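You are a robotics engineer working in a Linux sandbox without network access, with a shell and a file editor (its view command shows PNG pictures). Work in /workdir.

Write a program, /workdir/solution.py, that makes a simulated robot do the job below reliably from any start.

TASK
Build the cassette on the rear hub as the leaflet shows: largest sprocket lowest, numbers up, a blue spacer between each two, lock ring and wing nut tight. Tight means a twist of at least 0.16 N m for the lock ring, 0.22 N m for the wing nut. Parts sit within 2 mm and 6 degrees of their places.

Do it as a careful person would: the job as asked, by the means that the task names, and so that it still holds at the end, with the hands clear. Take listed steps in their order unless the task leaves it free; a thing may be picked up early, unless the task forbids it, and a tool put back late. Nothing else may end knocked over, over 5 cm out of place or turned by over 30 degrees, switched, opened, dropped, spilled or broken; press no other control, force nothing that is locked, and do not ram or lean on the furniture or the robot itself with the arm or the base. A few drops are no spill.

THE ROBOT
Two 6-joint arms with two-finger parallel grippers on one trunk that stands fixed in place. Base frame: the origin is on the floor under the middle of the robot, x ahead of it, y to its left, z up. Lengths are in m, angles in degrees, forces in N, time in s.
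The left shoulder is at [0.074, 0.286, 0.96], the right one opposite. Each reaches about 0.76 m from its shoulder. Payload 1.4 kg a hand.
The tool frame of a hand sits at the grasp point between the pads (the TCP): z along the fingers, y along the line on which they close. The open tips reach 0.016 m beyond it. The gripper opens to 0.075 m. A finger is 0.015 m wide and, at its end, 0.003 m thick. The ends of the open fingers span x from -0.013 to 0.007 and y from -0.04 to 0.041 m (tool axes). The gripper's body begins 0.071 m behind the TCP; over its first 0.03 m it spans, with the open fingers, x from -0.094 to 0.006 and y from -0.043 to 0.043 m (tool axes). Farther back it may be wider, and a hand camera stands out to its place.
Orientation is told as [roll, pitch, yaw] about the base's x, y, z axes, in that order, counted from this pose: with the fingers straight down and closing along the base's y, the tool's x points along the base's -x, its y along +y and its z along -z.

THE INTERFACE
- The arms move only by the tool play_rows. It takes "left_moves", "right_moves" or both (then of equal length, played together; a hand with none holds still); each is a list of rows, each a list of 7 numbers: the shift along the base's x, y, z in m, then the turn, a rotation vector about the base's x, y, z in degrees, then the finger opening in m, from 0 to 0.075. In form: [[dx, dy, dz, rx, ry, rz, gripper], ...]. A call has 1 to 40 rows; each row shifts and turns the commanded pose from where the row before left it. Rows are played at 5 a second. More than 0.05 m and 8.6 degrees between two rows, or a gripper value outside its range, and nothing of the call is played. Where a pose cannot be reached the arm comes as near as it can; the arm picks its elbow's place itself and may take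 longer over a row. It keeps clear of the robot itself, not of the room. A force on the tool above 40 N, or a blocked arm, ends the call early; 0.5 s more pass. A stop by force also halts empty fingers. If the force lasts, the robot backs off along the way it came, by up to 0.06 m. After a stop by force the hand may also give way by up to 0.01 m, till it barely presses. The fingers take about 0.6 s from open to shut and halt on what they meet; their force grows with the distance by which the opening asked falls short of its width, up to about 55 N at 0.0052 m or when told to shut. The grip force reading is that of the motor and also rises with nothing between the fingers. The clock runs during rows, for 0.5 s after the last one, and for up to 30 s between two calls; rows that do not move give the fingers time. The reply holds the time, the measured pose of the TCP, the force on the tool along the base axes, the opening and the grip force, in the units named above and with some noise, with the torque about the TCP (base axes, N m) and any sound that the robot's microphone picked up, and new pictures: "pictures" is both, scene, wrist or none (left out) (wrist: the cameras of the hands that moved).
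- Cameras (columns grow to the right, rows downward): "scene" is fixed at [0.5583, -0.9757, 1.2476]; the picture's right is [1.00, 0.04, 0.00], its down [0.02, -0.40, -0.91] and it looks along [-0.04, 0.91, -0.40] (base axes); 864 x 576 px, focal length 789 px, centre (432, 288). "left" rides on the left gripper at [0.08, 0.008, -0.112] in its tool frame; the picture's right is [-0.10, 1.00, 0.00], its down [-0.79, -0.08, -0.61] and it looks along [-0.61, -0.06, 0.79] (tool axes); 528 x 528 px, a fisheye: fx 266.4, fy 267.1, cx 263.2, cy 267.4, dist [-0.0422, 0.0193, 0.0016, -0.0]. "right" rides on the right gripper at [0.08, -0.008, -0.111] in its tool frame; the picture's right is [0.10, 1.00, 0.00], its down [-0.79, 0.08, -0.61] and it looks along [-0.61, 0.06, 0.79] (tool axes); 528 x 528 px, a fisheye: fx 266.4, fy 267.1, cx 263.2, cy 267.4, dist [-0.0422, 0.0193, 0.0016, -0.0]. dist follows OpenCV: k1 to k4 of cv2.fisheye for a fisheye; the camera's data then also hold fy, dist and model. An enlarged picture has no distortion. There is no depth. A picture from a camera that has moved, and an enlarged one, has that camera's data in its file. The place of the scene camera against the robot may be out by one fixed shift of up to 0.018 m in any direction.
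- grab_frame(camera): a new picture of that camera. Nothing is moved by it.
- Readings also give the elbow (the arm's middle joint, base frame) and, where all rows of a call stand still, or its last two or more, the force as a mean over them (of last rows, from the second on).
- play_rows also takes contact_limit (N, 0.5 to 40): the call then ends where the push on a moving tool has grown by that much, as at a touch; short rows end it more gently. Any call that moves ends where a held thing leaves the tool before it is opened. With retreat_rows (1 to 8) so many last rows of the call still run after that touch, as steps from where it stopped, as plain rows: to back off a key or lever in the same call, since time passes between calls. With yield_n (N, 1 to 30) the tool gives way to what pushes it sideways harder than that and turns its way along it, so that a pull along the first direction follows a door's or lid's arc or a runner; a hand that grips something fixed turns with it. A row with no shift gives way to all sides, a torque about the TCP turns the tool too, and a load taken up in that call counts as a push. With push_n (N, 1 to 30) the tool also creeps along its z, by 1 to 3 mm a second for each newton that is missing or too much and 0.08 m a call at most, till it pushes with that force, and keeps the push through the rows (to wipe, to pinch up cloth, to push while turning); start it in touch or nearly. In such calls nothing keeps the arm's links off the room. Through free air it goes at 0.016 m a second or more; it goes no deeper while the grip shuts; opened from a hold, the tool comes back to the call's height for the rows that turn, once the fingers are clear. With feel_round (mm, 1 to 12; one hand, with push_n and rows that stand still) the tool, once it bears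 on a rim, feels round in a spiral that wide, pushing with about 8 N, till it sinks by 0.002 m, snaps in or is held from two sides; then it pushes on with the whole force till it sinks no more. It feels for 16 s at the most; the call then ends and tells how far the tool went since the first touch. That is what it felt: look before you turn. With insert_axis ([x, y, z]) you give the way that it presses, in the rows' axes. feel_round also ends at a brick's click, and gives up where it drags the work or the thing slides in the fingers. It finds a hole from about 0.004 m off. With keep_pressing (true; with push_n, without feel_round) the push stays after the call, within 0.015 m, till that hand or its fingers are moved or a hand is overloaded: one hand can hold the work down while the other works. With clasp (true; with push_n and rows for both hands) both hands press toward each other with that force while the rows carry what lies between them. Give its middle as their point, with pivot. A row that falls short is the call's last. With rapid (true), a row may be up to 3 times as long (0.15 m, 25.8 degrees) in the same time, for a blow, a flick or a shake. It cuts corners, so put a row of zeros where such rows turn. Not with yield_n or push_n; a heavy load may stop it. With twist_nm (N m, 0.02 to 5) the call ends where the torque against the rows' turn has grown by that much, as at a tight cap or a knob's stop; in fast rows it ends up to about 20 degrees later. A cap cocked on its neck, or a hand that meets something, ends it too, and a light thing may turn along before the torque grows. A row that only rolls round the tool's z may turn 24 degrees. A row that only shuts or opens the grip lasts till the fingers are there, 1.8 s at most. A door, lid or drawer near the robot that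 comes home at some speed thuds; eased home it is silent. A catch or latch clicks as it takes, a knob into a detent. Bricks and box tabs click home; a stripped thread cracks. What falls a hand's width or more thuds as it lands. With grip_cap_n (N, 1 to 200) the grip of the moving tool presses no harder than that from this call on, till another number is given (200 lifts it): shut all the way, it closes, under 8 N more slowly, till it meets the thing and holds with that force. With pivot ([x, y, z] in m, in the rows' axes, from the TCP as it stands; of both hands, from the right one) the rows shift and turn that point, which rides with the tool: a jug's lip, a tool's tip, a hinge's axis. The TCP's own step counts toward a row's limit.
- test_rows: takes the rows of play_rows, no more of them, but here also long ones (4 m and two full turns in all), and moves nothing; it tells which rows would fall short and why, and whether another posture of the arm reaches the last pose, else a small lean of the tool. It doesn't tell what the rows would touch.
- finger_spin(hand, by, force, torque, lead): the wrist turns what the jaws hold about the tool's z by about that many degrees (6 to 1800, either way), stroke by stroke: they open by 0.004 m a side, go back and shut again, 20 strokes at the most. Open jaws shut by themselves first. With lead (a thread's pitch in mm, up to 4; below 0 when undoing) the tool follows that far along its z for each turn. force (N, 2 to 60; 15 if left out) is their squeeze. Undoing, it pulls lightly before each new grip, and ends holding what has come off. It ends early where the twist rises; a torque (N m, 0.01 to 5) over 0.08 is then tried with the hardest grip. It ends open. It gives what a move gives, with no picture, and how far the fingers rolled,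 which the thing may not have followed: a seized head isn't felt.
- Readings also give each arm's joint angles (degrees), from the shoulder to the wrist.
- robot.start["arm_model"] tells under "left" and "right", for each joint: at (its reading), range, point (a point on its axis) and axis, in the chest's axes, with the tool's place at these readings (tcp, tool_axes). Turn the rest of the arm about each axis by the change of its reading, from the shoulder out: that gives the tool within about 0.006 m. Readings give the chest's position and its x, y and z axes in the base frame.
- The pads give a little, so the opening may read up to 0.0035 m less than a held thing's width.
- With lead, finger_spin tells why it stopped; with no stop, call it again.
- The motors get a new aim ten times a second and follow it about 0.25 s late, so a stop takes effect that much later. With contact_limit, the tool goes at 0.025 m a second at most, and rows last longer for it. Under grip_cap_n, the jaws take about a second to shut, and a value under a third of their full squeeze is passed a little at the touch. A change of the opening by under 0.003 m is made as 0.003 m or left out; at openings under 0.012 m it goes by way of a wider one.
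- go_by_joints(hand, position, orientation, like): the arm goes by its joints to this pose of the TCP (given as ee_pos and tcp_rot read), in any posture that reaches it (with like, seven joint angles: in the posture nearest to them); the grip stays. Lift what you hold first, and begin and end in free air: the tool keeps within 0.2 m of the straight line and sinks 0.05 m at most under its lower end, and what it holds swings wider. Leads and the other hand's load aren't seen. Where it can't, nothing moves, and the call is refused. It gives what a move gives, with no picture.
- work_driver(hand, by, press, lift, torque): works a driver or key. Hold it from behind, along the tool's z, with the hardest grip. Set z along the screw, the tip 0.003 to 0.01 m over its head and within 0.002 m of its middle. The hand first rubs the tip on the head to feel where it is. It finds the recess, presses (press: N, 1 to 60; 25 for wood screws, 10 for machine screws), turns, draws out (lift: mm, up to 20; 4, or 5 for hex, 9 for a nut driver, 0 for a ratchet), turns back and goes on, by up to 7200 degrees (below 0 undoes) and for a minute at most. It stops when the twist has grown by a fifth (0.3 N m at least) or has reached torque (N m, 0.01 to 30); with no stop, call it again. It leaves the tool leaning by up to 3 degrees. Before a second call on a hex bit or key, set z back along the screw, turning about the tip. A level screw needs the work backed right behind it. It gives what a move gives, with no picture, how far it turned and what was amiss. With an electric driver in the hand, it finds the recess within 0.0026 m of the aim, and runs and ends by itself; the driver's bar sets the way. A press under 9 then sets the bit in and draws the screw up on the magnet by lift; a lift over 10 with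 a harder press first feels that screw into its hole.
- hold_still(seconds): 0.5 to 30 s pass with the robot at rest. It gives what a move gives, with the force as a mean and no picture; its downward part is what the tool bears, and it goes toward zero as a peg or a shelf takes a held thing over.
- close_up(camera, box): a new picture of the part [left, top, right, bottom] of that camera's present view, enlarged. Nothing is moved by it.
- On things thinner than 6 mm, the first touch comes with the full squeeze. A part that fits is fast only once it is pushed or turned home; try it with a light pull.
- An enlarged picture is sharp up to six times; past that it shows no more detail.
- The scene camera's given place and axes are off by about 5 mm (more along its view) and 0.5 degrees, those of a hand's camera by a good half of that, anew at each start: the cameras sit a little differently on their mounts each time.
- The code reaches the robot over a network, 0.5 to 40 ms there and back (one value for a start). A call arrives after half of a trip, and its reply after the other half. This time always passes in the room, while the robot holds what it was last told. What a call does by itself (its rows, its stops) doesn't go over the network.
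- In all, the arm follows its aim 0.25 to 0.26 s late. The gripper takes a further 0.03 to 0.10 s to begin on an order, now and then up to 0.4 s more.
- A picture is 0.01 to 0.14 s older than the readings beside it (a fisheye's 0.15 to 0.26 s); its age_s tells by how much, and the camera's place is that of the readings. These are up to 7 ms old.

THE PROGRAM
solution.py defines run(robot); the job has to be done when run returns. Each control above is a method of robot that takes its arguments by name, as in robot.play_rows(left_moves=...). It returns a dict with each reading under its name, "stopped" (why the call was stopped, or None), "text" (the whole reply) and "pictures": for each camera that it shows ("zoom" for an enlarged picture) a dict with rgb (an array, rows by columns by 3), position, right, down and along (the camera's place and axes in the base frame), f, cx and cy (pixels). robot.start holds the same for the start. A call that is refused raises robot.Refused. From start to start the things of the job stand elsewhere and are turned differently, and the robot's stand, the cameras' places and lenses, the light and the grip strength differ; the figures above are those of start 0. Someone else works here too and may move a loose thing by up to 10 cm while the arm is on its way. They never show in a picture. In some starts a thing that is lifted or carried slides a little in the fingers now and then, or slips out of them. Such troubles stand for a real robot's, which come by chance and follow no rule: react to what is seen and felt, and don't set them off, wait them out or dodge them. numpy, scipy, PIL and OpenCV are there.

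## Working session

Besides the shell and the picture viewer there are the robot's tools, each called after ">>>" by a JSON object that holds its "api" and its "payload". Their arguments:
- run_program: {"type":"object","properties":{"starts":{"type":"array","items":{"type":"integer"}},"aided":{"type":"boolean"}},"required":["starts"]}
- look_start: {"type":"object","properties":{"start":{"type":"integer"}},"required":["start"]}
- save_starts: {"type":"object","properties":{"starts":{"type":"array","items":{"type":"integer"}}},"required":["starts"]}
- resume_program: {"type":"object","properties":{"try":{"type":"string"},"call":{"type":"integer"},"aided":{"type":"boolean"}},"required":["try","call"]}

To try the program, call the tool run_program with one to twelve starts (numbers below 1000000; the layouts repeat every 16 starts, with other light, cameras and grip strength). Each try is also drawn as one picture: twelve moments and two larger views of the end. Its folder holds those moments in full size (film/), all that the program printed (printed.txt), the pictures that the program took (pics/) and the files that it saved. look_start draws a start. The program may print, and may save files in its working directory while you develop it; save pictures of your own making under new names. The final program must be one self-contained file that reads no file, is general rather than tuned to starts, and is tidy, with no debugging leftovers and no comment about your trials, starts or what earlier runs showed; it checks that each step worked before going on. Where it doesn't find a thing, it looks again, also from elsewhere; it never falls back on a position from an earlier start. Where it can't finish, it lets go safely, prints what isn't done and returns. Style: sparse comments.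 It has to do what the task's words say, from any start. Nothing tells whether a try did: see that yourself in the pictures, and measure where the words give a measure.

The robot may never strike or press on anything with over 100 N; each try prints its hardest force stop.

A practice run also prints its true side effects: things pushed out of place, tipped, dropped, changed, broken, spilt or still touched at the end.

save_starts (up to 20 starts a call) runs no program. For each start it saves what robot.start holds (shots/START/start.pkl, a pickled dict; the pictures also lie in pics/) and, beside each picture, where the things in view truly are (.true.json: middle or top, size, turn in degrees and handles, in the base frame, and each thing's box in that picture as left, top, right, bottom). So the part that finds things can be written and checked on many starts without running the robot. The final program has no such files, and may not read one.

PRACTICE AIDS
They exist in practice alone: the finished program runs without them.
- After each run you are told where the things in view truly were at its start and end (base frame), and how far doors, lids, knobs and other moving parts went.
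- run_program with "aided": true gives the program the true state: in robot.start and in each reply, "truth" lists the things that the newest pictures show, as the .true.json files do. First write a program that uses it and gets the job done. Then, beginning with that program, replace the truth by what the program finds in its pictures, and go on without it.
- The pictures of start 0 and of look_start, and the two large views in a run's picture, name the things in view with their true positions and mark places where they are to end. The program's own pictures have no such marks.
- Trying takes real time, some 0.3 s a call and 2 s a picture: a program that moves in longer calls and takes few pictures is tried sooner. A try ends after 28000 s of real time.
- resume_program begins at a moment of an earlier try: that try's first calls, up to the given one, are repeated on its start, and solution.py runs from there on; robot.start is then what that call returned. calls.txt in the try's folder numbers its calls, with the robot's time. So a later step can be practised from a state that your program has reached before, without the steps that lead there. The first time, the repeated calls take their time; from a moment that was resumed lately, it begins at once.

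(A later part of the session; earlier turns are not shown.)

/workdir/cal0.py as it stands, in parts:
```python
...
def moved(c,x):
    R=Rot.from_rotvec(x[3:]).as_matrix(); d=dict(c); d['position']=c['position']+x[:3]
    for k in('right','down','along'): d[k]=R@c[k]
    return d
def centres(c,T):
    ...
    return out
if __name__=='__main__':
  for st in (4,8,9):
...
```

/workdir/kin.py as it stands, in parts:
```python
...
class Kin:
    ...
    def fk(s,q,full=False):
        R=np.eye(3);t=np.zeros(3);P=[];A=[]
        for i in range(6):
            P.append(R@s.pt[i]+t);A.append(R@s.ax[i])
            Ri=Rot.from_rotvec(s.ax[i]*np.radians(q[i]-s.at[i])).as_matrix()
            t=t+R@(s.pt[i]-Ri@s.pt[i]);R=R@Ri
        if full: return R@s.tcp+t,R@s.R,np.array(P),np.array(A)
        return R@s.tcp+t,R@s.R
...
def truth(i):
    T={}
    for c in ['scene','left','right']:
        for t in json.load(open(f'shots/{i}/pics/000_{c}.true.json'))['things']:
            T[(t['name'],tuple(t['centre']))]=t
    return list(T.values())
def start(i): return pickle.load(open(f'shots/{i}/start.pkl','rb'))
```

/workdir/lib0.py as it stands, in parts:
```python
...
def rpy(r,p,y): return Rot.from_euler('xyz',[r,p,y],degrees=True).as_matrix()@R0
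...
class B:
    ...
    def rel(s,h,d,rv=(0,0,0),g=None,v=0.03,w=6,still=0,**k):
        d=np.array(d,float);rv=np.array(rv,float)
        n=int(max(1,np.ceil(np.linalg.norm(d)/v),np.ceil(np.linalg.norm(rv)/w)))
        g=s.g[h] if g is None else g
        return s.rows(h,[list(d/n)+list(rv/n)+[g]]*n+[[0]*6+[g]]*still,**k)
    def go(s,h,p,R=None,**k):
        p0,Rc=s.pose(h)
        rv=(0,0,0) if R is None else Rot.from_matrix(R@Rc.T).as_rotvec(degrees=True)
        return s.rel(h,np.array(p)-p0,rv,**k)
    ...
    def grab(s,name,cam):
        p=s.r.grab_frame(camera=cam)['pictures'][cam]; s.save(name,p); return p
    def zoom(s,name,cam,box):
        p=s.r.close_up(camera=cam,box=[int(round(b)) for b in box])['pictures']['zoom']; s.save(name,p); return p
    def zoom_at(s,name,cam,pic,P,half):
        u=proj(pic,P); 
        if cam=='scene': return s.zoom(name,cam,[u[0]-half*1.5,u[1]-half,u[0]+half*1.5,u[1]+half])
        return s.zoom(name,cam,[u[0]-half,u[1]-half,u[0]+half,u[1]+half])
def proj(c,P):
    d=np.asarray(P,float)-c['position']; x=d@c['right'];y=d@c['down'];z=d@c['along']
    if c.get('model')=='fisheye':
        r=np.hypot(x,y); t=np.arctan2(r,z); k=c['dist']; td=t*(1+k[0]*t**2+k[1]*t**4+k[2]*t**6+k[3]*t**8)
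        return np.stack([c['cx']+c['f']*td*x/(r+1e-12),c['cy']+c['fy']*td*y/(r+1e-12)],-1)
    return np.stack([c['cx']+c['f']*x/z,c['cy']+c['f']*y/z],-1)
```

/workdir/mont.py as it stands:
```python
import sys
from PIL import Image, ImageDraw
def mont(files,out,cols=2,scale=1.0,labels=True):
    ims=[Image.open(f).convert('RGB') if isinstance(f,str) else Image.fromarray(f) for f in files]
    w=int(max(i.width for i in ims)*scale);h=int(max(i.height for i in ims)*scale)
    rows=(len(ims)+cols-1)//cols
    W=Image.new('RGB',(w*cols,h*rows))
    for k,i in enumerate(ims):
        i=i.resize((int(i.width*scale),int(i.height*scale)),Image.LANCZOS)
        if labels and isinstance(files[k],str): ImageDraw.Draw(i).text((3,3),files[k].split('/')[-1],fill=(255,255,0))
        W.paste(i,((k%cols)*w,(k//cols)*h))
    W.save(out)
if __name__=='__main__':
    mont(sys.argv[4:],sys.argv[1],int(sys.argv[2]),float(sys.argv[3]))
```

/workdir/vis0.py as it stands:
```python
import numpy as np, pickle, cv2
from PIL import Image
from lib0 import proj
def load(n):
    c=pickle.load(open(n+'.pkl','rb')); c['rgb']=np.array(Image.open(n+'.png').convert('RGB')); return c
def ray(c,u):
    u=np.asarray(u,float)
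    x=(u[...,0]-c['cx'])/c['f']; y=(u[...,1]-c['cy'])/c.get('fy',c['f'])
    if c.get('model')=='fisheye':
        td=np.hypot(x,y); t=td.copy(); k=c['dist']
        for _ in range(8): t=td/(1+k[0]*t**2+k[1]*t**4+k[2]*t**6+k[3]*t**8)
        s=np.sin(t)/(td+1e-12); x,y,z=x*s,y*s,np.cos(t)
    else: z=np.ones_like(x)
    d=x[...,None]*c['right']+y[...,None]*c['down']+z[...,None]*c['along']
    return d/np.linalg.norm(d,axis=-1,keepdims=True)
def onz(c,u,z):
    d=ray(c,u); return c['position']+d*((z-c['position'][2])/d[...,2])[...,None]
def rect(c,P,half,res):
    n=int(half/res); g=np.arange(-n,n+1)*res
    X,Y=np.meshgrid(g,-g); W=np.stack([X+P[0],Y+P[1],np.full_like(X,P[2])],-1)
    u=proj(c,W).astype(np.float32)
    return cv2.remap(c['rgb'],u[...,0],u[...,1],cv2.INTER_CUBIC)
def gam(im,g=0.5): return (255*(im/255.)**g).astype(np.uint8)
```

```bash
cd /workdir; cat > cal1.py <<'E'
from cal0 import *
for st in (4,8,9):
  T=truth(st); S=start(st)
  for h in ('right','left'):
    K=Kin(S,h); D=[]
    for f in sorted(glob.glob(f'runs/006_start{st}/{h}*.pkl')):
        c=load(f[:-4]); x=np.zeros(6)
        for it in range(3):
            o=centres(moved(c,x),T)
            if len(o)<1: break
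            P=np.array([a for a,b in o]);U=np.array([b for a,b in o])
            r=least_squares(lambda x:np.r_[(proj(moved(c,x),P)-U).ravel(),x[:3]*100,x[3:]*15],x,loss='soft_l1'); x=r.x
        if len(o)>=2:
            q=np.delete(c['read'][h+'_joint angles'],2); p,R,PP,A=K.fk(q,True)
            D.append((c,P,U,PP,A,R))
    def cam(d,x):
        c,P,U,PP,A,R=d
        w=(A*x[:6,None]).sum(0); dp=(np.cross(A,c['position']-PP)*x[:6,None]).sum(0)
        c=moved(c,np.r_[dp+R@x[6:9],w+R@x[9:12]]); c['f']*=1+x[12];c['fy']*=1+x[12]; return c
    def res(x): return np.concatenate([(proj(cam(d,x),d[1])-d[2]).ravel() for d in D]+[x[:6]/0.03,x[6:9]/0.003,x[9:12]/0.006,x[12:]/0.003])
    r=least_squares(res,np.zeros(13),loss='soft_l1'); x=r.x
    print(st,h,len(D),'dq',np.degrees(x[:6]),'cam',x[6:9]*1000,np.degrees(x[9:12]),'f %.4f'%x[12],'rms %.2f'%np.sqrt(np.mean(r.fun[:-13]**2)))
    E=[]
    for d in D:
        if len(d[1])<6: continue
        c=cam(d,x); y=least_squares(lambda y:np.r_[(proj(moved(c,y),d[1])-d[2]).ravel(),y[:3]*30,y[3:]*8],np.zeros(6)).x
        E.append(np.r_[y[:3]*1000,np.degrees(y[3:])])
    if E: print('   left over',np.std(E,0))
    print('   fk-read',np.round([np.linalg.norm(K.fk(np.delete(d[0]['read'][h+'_joint angles'],2))[0]-d[0]['read'][h+'_ee_pos'])*1000 for d in D],1))
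E
python3 cal1.py
```

```text
4 right 14 dq [-0.26  0.95 -0.8   0.66  0.3   2.6 ] cam [ 3.66 -1.93 -3.25] [-0.09 -0.55  0.11] f 0.0007 rms 0.85
   left over [1.29 1.71 1.49 0.24 0.37 0.15]
   fk-read [0.3 0.5 0.3 0.6 0.2 0.5 0.5 0.4 0.4 0.4 0.3 0.2 0.5 0.1]
4 left 14 dq [-1.03  0.84 -0.28 -0.55 -1.29 -2.92] cam [  0.21  -2.83 -10.05] [-0.81  0.07  0.12] f -0.0009 rms 0.80
   left over [1.4  1.4  0.47 0.25 0.3  0.13]
   fk-read [0.5 0.5 0.2 0.7 0.2 0.6 0.3 0.5 0.4 0.7 0.3 0.3 0.1 0.4]
8 right 14 dq [-0.87  1.12 -0.95  1.11 -1.08 -1.54] cam [-0.71  0.12  0.7 ] [-0.01 -0.73 -0.05] f -0.0002 rms 1.20
   left over [1.41 1.88 0.88 0.21 0.36 0.17]
   fk-read [0.5 0.2 0.7 0.6 0.5 0.6 0.3 0.7 0.4 0.4 0.6 0.2 0.1 0.4]
8 left 13 dq [ 0.41 -0.21  0.24 -0.8  -0.49 -2.66] cam [-4.61  5.59  0.11] [ 1.4   0.13 -0.02] f 0.0006 rms 0.88
   left over [1.2  3.24 2.14 0.64 0.25 0.13]
   fk-read [0.3 0.3 0.3 0.4 0.4 0.2 0.4 0.5 0.4 0.2 0.3 0.3 0.1]
9 right 14 dq [-0.94  1.42 -1.13  1.33 -0.68  1.27] cam [ 2.47  1.27 -5.43] [-0.67 -0.63  0.01] f -0.0004 rms 1.42
   left over [0.61 1.81 1.24 0.24 0.21 0.15]
   fk-read [0.4 0.5 0.1 0.3 0.2 0.4 0.6 0.4 0.2 0.4 0.8 0.5 0.1 0.4]
9 left 11 dq [-1.62  2.9  -2.02  1.15 -1.78 -2.6 ] cam [ -0.88  -8.85 -12.06] [-1.84  0.37  0.15] f -0.0011 rms 1.19
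   left over [2.12 0.91 1.81 0.25 0.51 0.14]
   fk-read [0.2 0.4 0.6 0.5 0.2 0.6 0.5 0.2 0.5 0.4 0.4]
```

```bash
cd /workdir; python3 -c "
from cal0 import *
from mont import mont
T=truth(4); ims=[]
for n in ('right12','right06'):
    c=load('runs/006_start4/'+n); x=np.zeros(6)
    for it in range(3):
        o=centres(moved(c,x),T); P=np.array([a for a,b in o]);U=np.array([b for a,b in o])
        x=least_squares(lambda x:np.r_[(proj(moved(c,x),P)-U).ravel(),x[:3]*30,x[3:]*8],x).x
    im=rect(moved(c,x),[0.40,-0.1,0.763],0.2,0.0005)
    for g in np.arange(0,801,100):
        cv2.line(im,(g,0),(g,800),(0,255,0),1);cv2.line(im,(0,g),(800,g),(0,255,0),1)
        cv2.putText(im,'%.2f'%(0.2+g*0.0005),(g+2,12),0,0.45,(255,0,255));cv2.putText(im,'%.2f'%(0.1-g*0.0005),(2,g-2),0,0.45,(255,0,255))
    ims.append(im)
mont(ims,'pics/a.png')
"
```

```text
(no output)
```

View /workdir/pics/a.png

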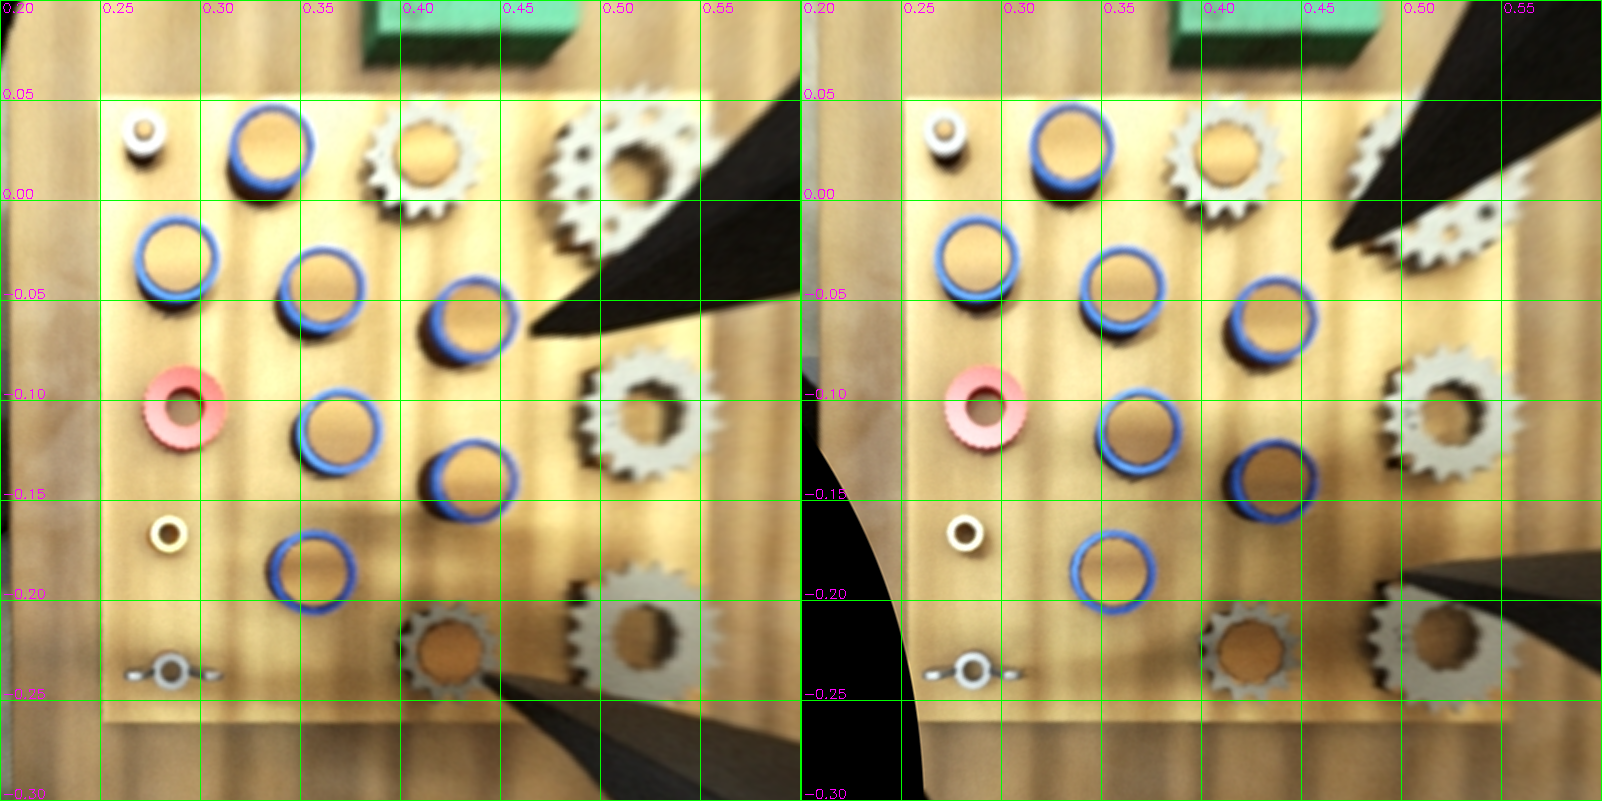

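```bash
cd /workdir; cat lib0.py > solution.py; cat >> solution.py <<'E'
def Rz(a): return Rot.from_euler('z',a,degrees=True).as_matrix()
def run(robot):
    b=B(robot)
    P={'washer':(0.272,0.034,0.763,.015),'lock':(0.292,-0.104,0.763,.025),'sleeve':(0.284,-0.167,0.763,.015),'wing':(0.286,-0.236,0.76,.03),'s12':(0.424,-0.226,0.763,.03),
       's18':(0.522,-0.217,0.763,.042),'s16':(0.525,-0.105,0.763,.038),'sp':(0.435,-0.061,0.766,.025),'s21':(0.518,0.013,0.763,.048),'s14':(0.412,0.023,0.763,.034)}
    Q={'s24':(0.321,0.319,0.763,.054),'s28':(0.332,0.484,0.763,.062),'guard':(0.491,0.475,0.763,.072),'s32':(0.487,0.315,0.763,.07)}
    b.go('left',[0.3,0.45,1.0],rpy(0,0,0))
    def shoot(h,n,v):
        p=b.grab(n+'_f',h); u=proj(p,v[:3]); d=np.linalg.norm(p['position']-v[:3])
        b.zoom_at(n,h,p,v[:3],max(44,266*(v[3]+0.008)/d*1.25))
    for h,sy,D in (('right',-0.3,P),('left',0.3,Q)):
        S=np.array([0.06,sy,0])
        for n,v in D.items():
            p=np.array(v[:3]); r=np.hypot(*(p-S)[:2]); az=np.degrees(np.arctan2(*(p-S)[1::-1])); e=(p-S)*[1,1,0]/r
            dz=0.06 if v[3]<0.05 else 0.11
            if r<0.4: b.go(h,p+e*0.04+[0,0,dz],Rz(az)@rpy(0,0,0),still=2)
            else: b.go(h,p+e*0.02+[0,0,dz+0.02],Rz(az)@rpy(0,-20,0),still=2)
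            shoot(h,n,v)
        if h=='right':
            for n in ('wing','sleeve','lock','washer'):
                v=P[n]; p=np.array(v[:3]); az=90
                b.go(h,p+[0,0.0,0.05],Rz(60)@rpy(0,-10,0))
                b.go(h,p+[0.0,-0.01,0.03],Rz(75)@rpy(0,-42,0),still=2)
                shoot(h,n+'_side',v)
            b.go(h,[0.33,-0.05,0.92],Rz(45)@rpy(0,-30,0))
            b.go(h,[0.39,0.08,0.91],Rz(50)@rpy(0,-60,0),still=2)
            shoot(h,'hub_side',(0.44,0.15,0.885,0.035))
            b.go(h,[0.33,-0.05,0.92],Rz(45)@rpy(0,-30,0))
            b.go(h,[0.3,-0.2,0.85],Rz(20)@rpy(0,0,0))
            for g in (0.075,0.04,0.0):
                b.rel(h,[0,0,0],g=g,still=4); b.grab('fing%d_f'%(g*1000),h); b.zoom('fing%d'%(g*1000),h,[263-85,180,263+85,350])
            b.go(h,[0.25,1.5*sy,1.0],rpy(0,0,0))
    sc=robot.start['pictures']['scene']
    b.zoom_at('sc_hub','scene',sc,[0.44,0.15,0.83],80)
    b.go('left',[0.40,0.35,0.85],rpy(0,0,0),g=0.02,still=3)
    b.zoom_at('sc_fing0','scene',sc,[0.40,0.35,0.89],80)
    b.go('left',[0.40,0.35,0.85],rpy(0,0,-80),g=0.02,still=3)
    b.zoom_at('sc_fing1','scene',sc,[0.40,0.35,0.89],80)
    b.grab('sc','scene')
E
```

```text
(no output)
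```

>>> {"api": "run_program", "payload": {"starts": [4], "aided": true}}

```text
start 4: the program ran to its end; ended at 77 s after 81 calls; force stops 0; side effects: none; picture: runs/007_start4/film.png
truly, at the start (base frame, m): rear hub middle [0.44, 0.15, 0.829], turned -90.0 degrees; spoke guard middle [0.491, 0.475, 0.762], turned -92.0 degrees; thirty-two tooth sprocket middle [0.487, 0.315, 0.762], turned -92.0 degrees; spacer middle [0.435, -0.061, 0.764], turned -90.0 degrees; twenty-eight tooth sprocket middle [0.332, 0.484, 0.762], turned -92.0 degrees; spacer middle [0.435, -0.141, 0.764], turned -90.0 degrees; twenty-four tooth sprocket middle [0.321, 0.319, 0.762], turned -92.0 degrees; spacer middle [0.335, 0.024, 0.764], turned -90.0 degrees; twenty-one tooth sprocket middle [0.518, 0.013, 0.762], turned -90.0 degrees; spacer middle [0.36, -0.046, 0.764], turned -90.0 degrees; eighteen tooth sprocket middle [0.522, -0.217, 0.762], turned -90.0 degrees; spacer middle [0.368, -0.116, 0.764], turned -90.0 degrees; sixteen tooth sprocket middle [0.525, -0.105, 0.762], turned -90.0 degrees; spacer middle [0.355, -0.186, 0.764], turned -90.0 degrees; fourteen tooth sprocket middle [0.412, 0.023, 0.762], turned -90.0 degrees; spacer middle [0.288, -0.031, 0.764], turned -90.0 degrees
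truly, at the end (base frame, m): rear hub middle [0.44, 0.15, 0.829], turned -90.0 degrees; spoke guard middle [0.491, 0.475, 0.762], turned -92.0 degrees; thirty-two tooth sprocket middle [0.487, 0.315, 0.762], turned -92.0 degrees; spacer middle [0.435, -0.061, 0.764], turned -90.0 degrees; twenty-eight tooth sprocket middle [0.332, 0.484, 0.762], turned -92.0 degrees; spacer middle [0.435, -0.141, 0.764], turned -90.0 degrees; twenty-four tooth sprocket middle [0.321, 0.319, 0.762], turned -92.0 degrees; spacer middle [0.335, 0.024, 0.764], turned -90.0 degrees; twenty-one tooth sprocket middle [0.518, 0.013, 0.762], turned -90.0 degrees; spacer middle [0.36, -0.046, 0.764], turned -90.0 degrees; eighteen tooth sprocket middle [0.522, -0.217, 0.762], turned -90.0 degrees; spacer middle [0.368, -0.116, 0.764], turned -90.0 degrees; sixteen tooth sprocket middle [0.525, -0.105, 0.762], turned -90.0 degrees; spacer middle [0.355, -0.186, 0.764], turned -90.0 degrees; fourteen tooth sprocket middle [0.412, 0.023, 0.762], turned -90.0 degrees; spacer middle [0.288, -0.031, 0.764], turned -90.0 degrees
```

```bash
cd /workdir; R=$(ls -d runs/*_start4|tail -1); echo $R; python3 mont.py pics/a.png 4 0.8 $R/{washer,lock,sleeve,wing,washer_side,lock_side,sleeve_side,wing_side,s12,s14,sp,hub_side}.png;  python3 mont.py pics/b.png 3 0.7 $R/{fing75,fing40,fing0,sc_hub,sc_fing0,sc_fing1}.png
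```

```text
runs/007_start4
```

View /workdir/pics/a.png

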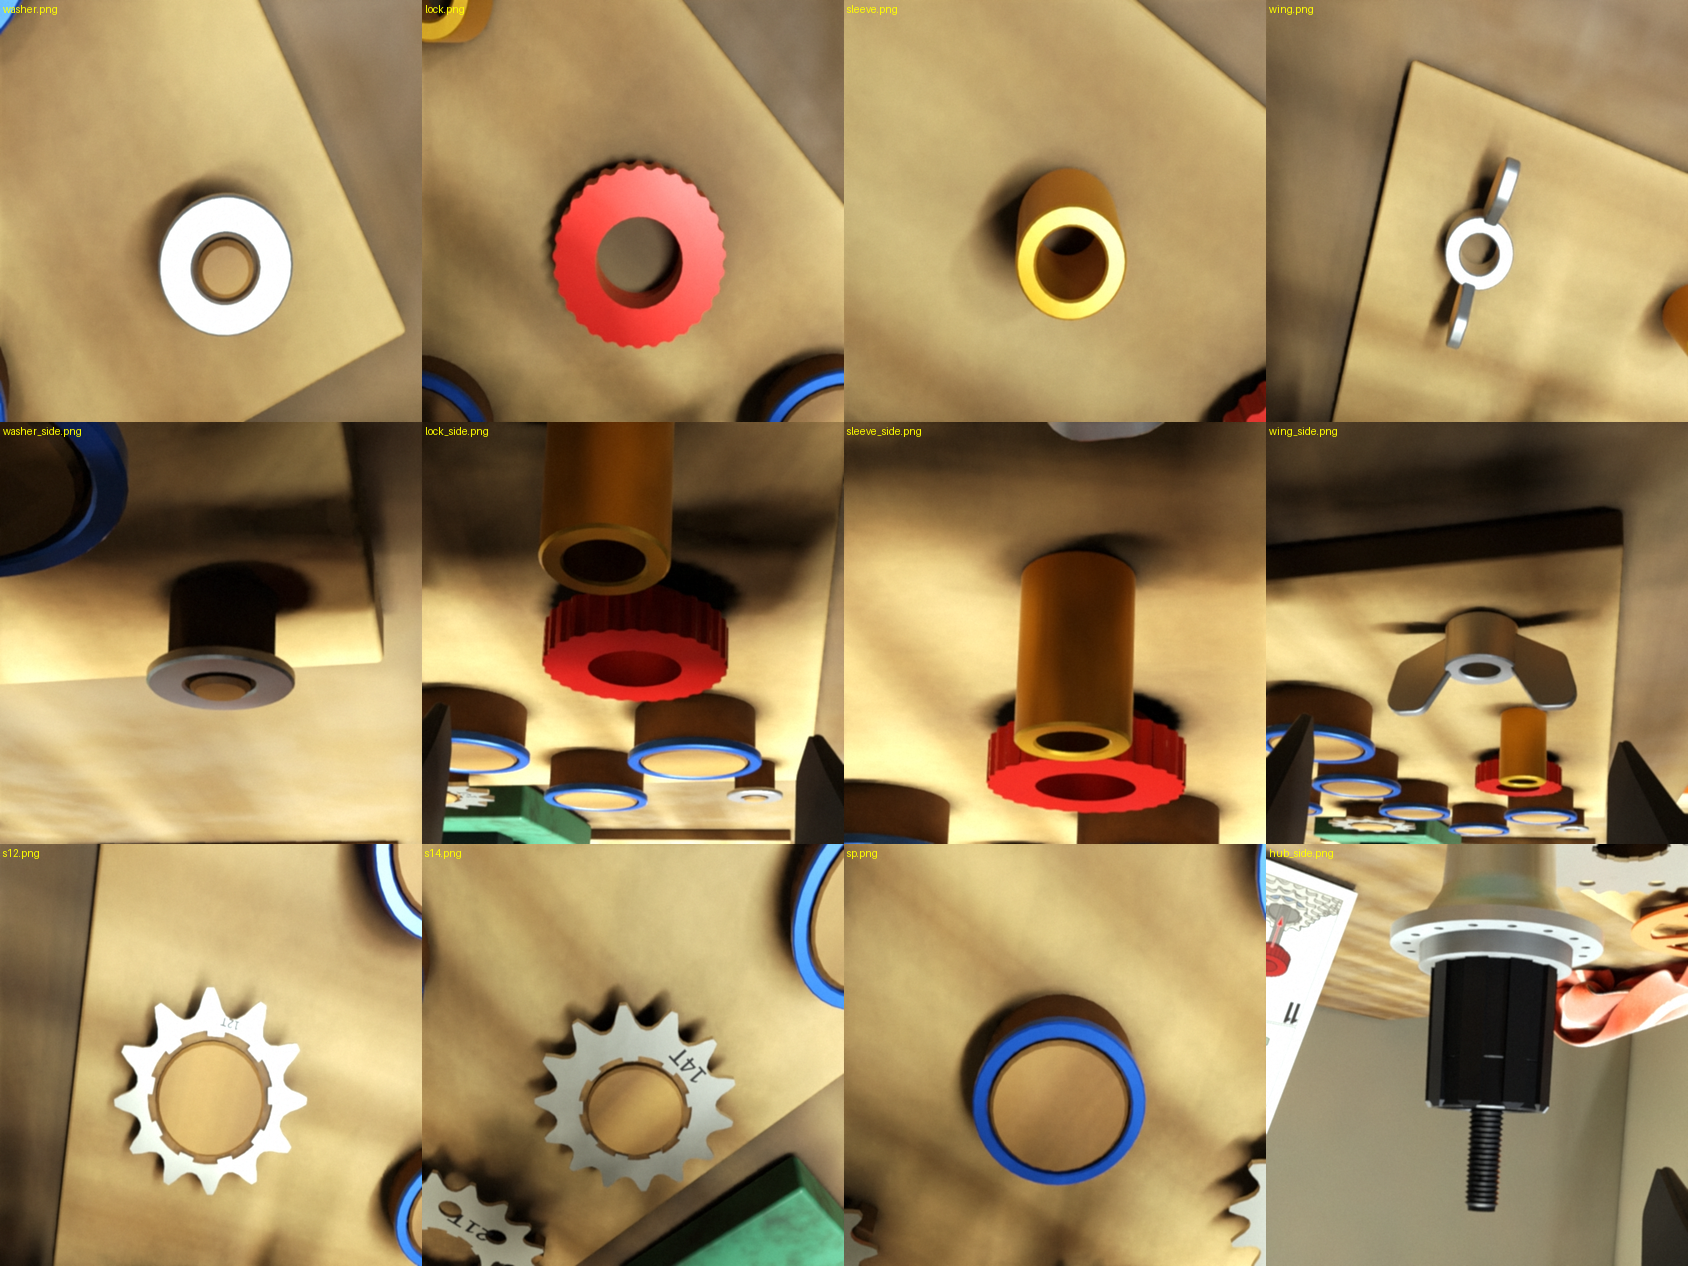

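View /workdir/pics/b.png

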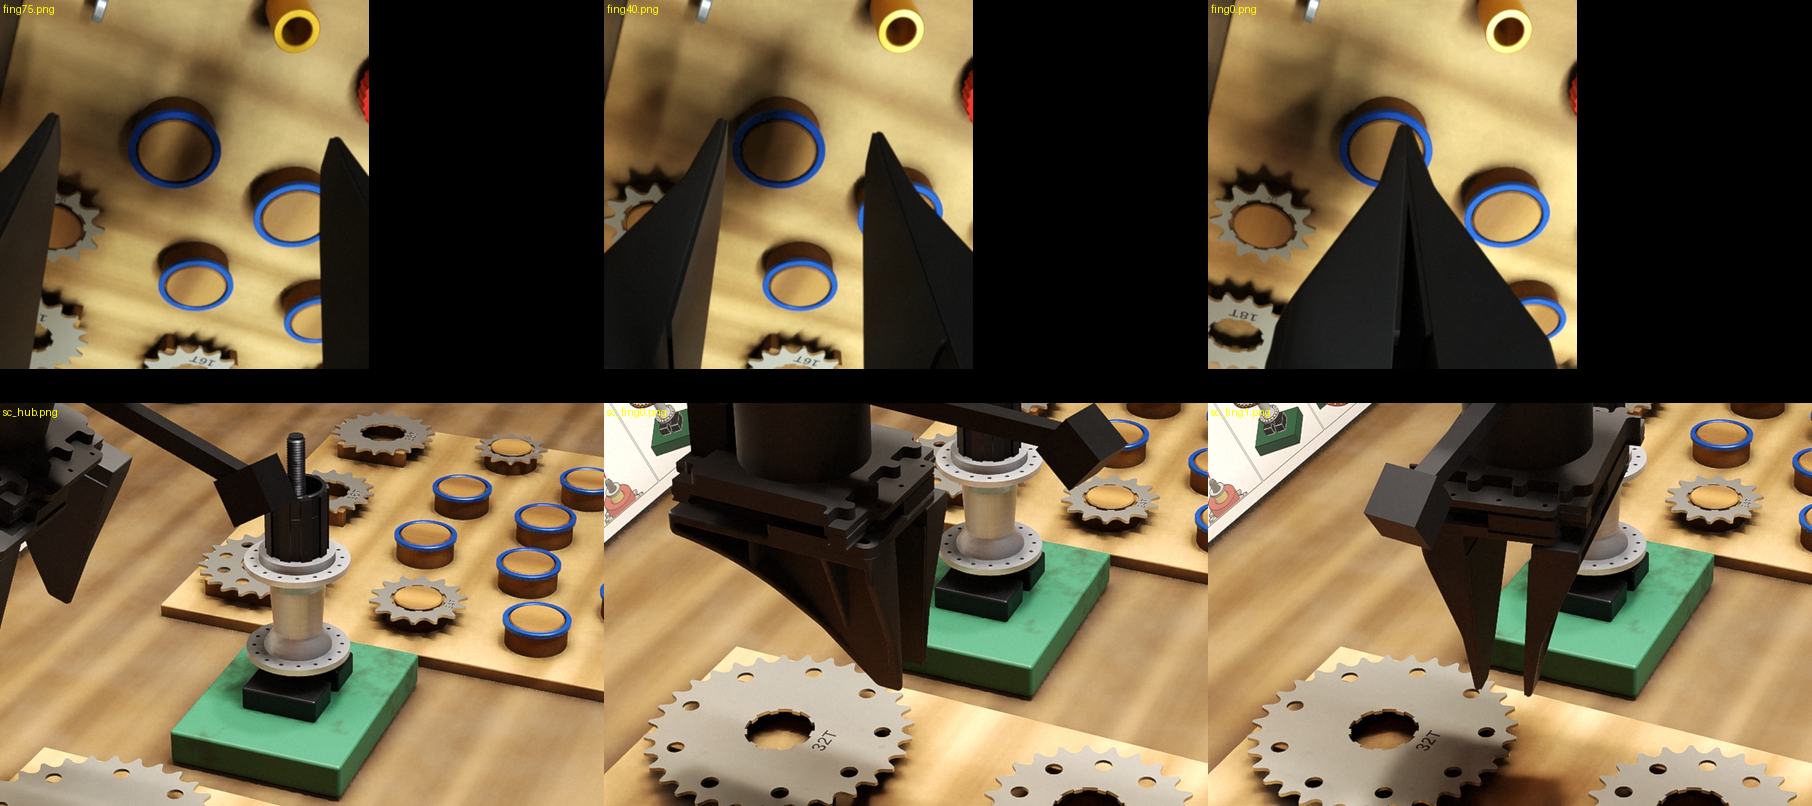

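```bash
cd /workdir; cat > geo0.py <<'E'
from cal0 import *
from mont import mont
R='runs/007_start4/'
T=truth(4)
def cal(n):
    f=load(R+n+'_f'); x=np.zeros(6); x[5]=np.radians(-2.5)
    for it in range(3):
        o=centres(moved(f,x),T)
        if len(o)<3: break
        P=np.array([a for a,b in o]);U=np.array([b for a,b in o])
        x=least_squares(lambda x:np.r_[(proj(moved(f,x),P)-U).ravel(),x[:3]*30,x[3:]*8],x,loss='soft_l1').x
    print(n,len(o),x[:3]*1000,np.degrees(x[3:]))
    return moved(load(R+n),x)
def vrect(c,P,half,res):
    d=np.array(P)-c['position']; d[2]=0; d/=np.linalg.norm(d); e=np.array([d[1],-d[0],0])
    n=int(half/res); g=np.arange(-n,n+1)*res; X,Y=np.meshgrid(g,-g)
    u=proj(c,np.array(P)+X[...,None]*e+Y[...,None]*np.array([0,0,1.])).astype(np.float32)
    return cv2.remap(c['rgb'],u[...,0],u[...,1],cv2.INTER_CUBIC)
def grid(im,P,half,res,z=False):
    n=int(half/res); st=int(round(0.005/res))
    for g in range(n%st,2*n+1,st):
        col=(0,255,0) if g!=n else (255,0,255)
        o=im.copy(); cv2.line(o,(g,0),(g,2*n),col,1);cv2.line(o,(0,g),(2*n,g),col,1); im[:]=cv2.addWeighted(im,0.6,o,0.4,0)
        cv2.putText(im,'%.0f'%((P[2]*z+(n-g)*res)*1000),(2,g-2),0,0.4,(0,255,255))
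    return im
if __name__=='__main__':
    ims=[]
    for n,u,z in (('washer',(283,331),0.763),('lock',(272,322),0.763),('sleeve',(284,329),0.774),('wing',(267,318),0.760)):
        c=cal(n); P=onz(c,np.array(u,float),z); print(n,P*1000)
        ims.append(grid(rect(c,P,0.025,0.0001),P,0.025,0.0001))
        c=cal(n+'_side'); ims.append(grid(gam(vrect(c,[P[0],P[1],0.76],0.025,0.0001),0.7),[0,0,0.76],0.025,0.0001,True))
    mont(ims[0::2]+ims[1::2],'pics/a.png',4)
E
python3 geo0.py
```

```text
washer 4 [-3.57 -2.11 -2.41] [-0.57 -0.45 -3.33]
washer [271.41  34.22 763.  ]
washer_side 0 [0. 0. 0.] [ 0.   0.  -2.5]
lock 3 [-4.26 -1.04 -0.93] [-0.29 -0.45 -3.15]
lock [ 290.93 -103.48  763.  ]
lock_side 1 [0. 0. 0.] [ 0.   0.  -2.5]
sleeve 1 [0. 0. 0.] [ 0.   0.  -2.5]
sleeve [ 284.78 -165.26  774.  ]
sleeve_side 0 [0. 0. 0.] [ 0.   0.  -2.5]
wing 0 [0. 0. 0.] [ 0.   0.  -2.5]
wing [ 287.17 -235.47  760.  ]
wing_side 0 [0. 0. 0.] [ 0.   0.  -2.5]
```

View /workdir/pics/a.png

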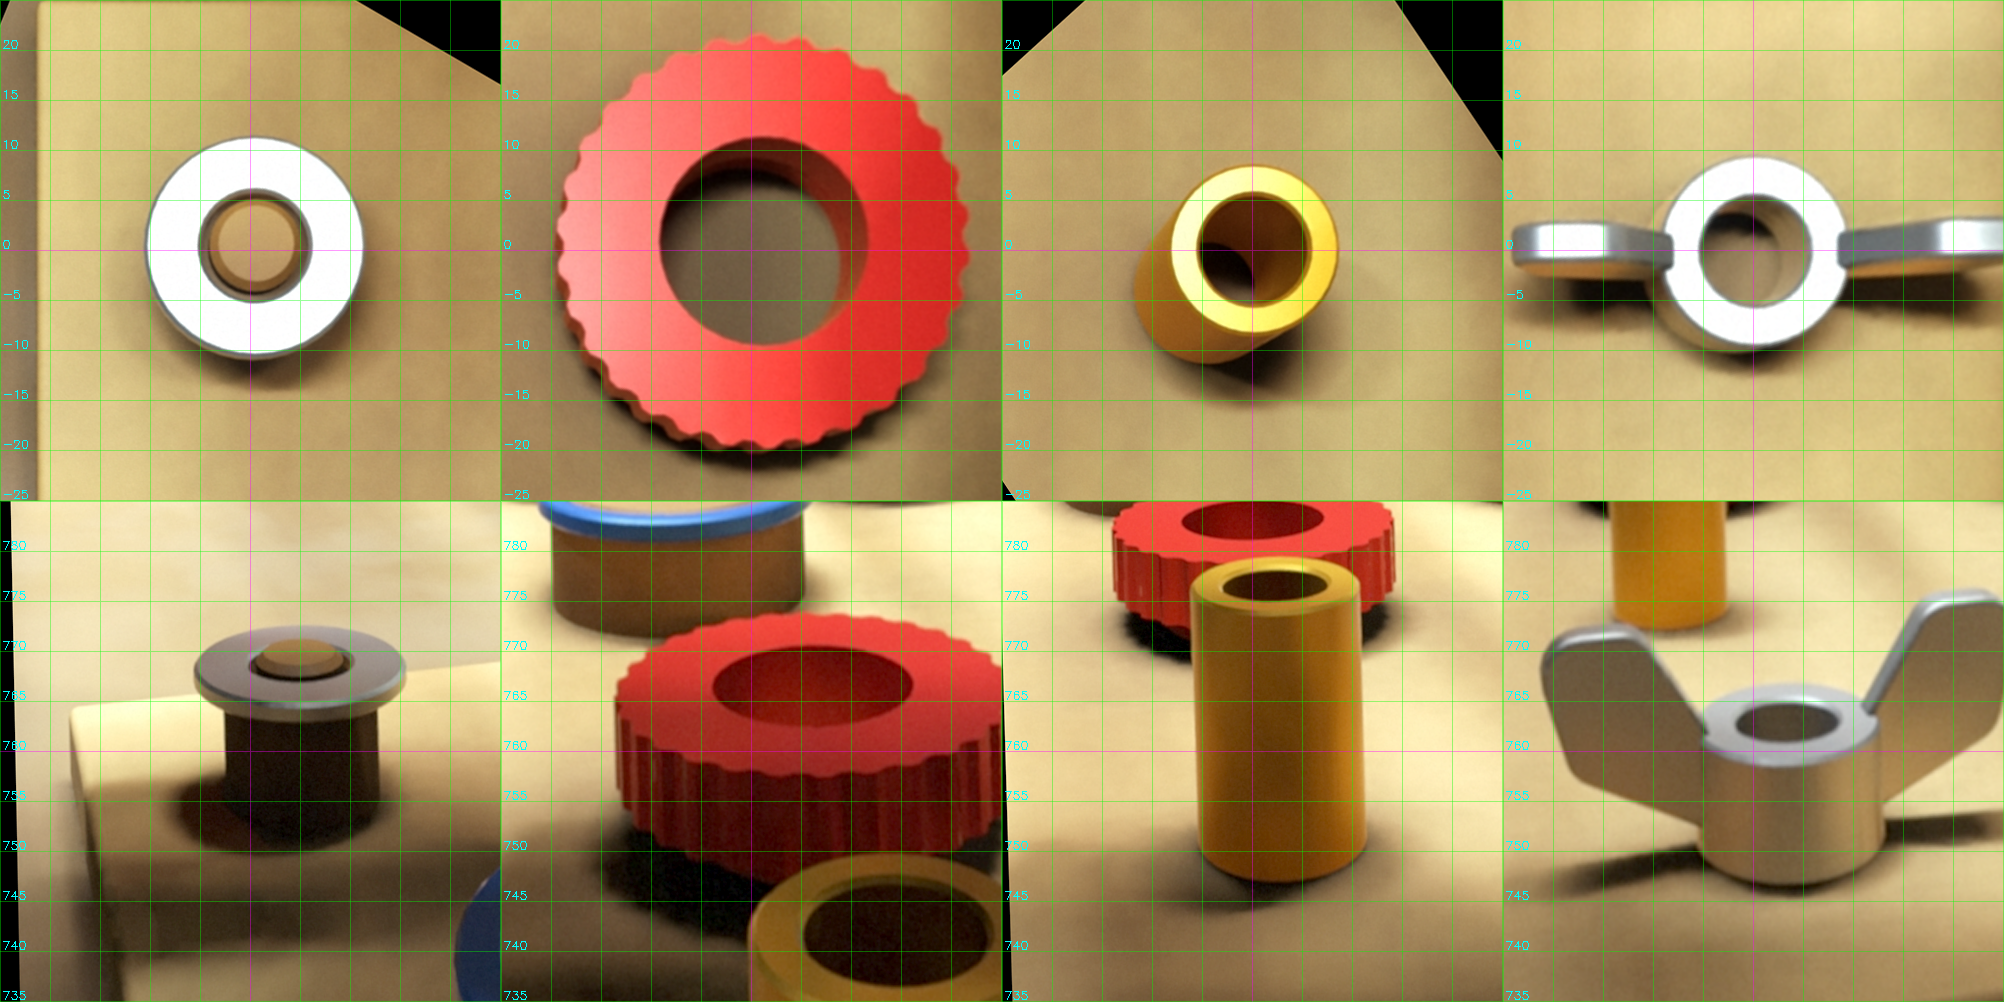

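```bash
cd /workdir; python3 -c "
from geo0 import *
c=load('runs/004_start2/hubside')
d=ray(c,np.array([421.,22])); H=np.array([0.49,0.2,0.918]); t=(H-c['position'])@d; P=c['position']+t*d; print(P-H,t)
c['position']=c['position']+H-P
a=grid(gam(vrect(c,[0.49,0.2,0.88],0.045,0.0001),0.5),[0,0,0.88],0.045,0.0001,True)
c=load(R+'hub_side'); d=ray(c,np.array([270.,455])); H=np.array([0.44,0.15,0.918]); t=(H-c['position'])@d; P=c['position']+t*d; print(P-H,t,c['position'])
c['position']=c['position']+H-P
b=grid(gam(vrect(c,[0.44,0.15,0.88],0.045,0.0001),0.5),[0,0,0.88],0.045,0.0001,True)
mont([a,b],'pics/a.png')
ims=[]
for n,P,hf in (('guard',(0.491,0.475,0.763),.075),('s32',(0.487,0.315,0.763),.075),('s21',(0.518,0.013,0.763),.05),('s12',(0.424,-0.226,0.763),.03)):
    c=moved(load(R+n),np.r_[0,0,0.005*(n in('guard','s32')),0,0,np.radians(-2.4)]); ims.append(grid(rect(c,P,hf,hf/250),P,hf,hf/250))
mont(ims,'pics/b.png',4)
"
```

```text
[ 0.   -0.    0.01] 0.913068657586025
[-0.01  0.    0.  ] 0.22327811780367338 [ 0.31 -0.03  0.9 ]
```

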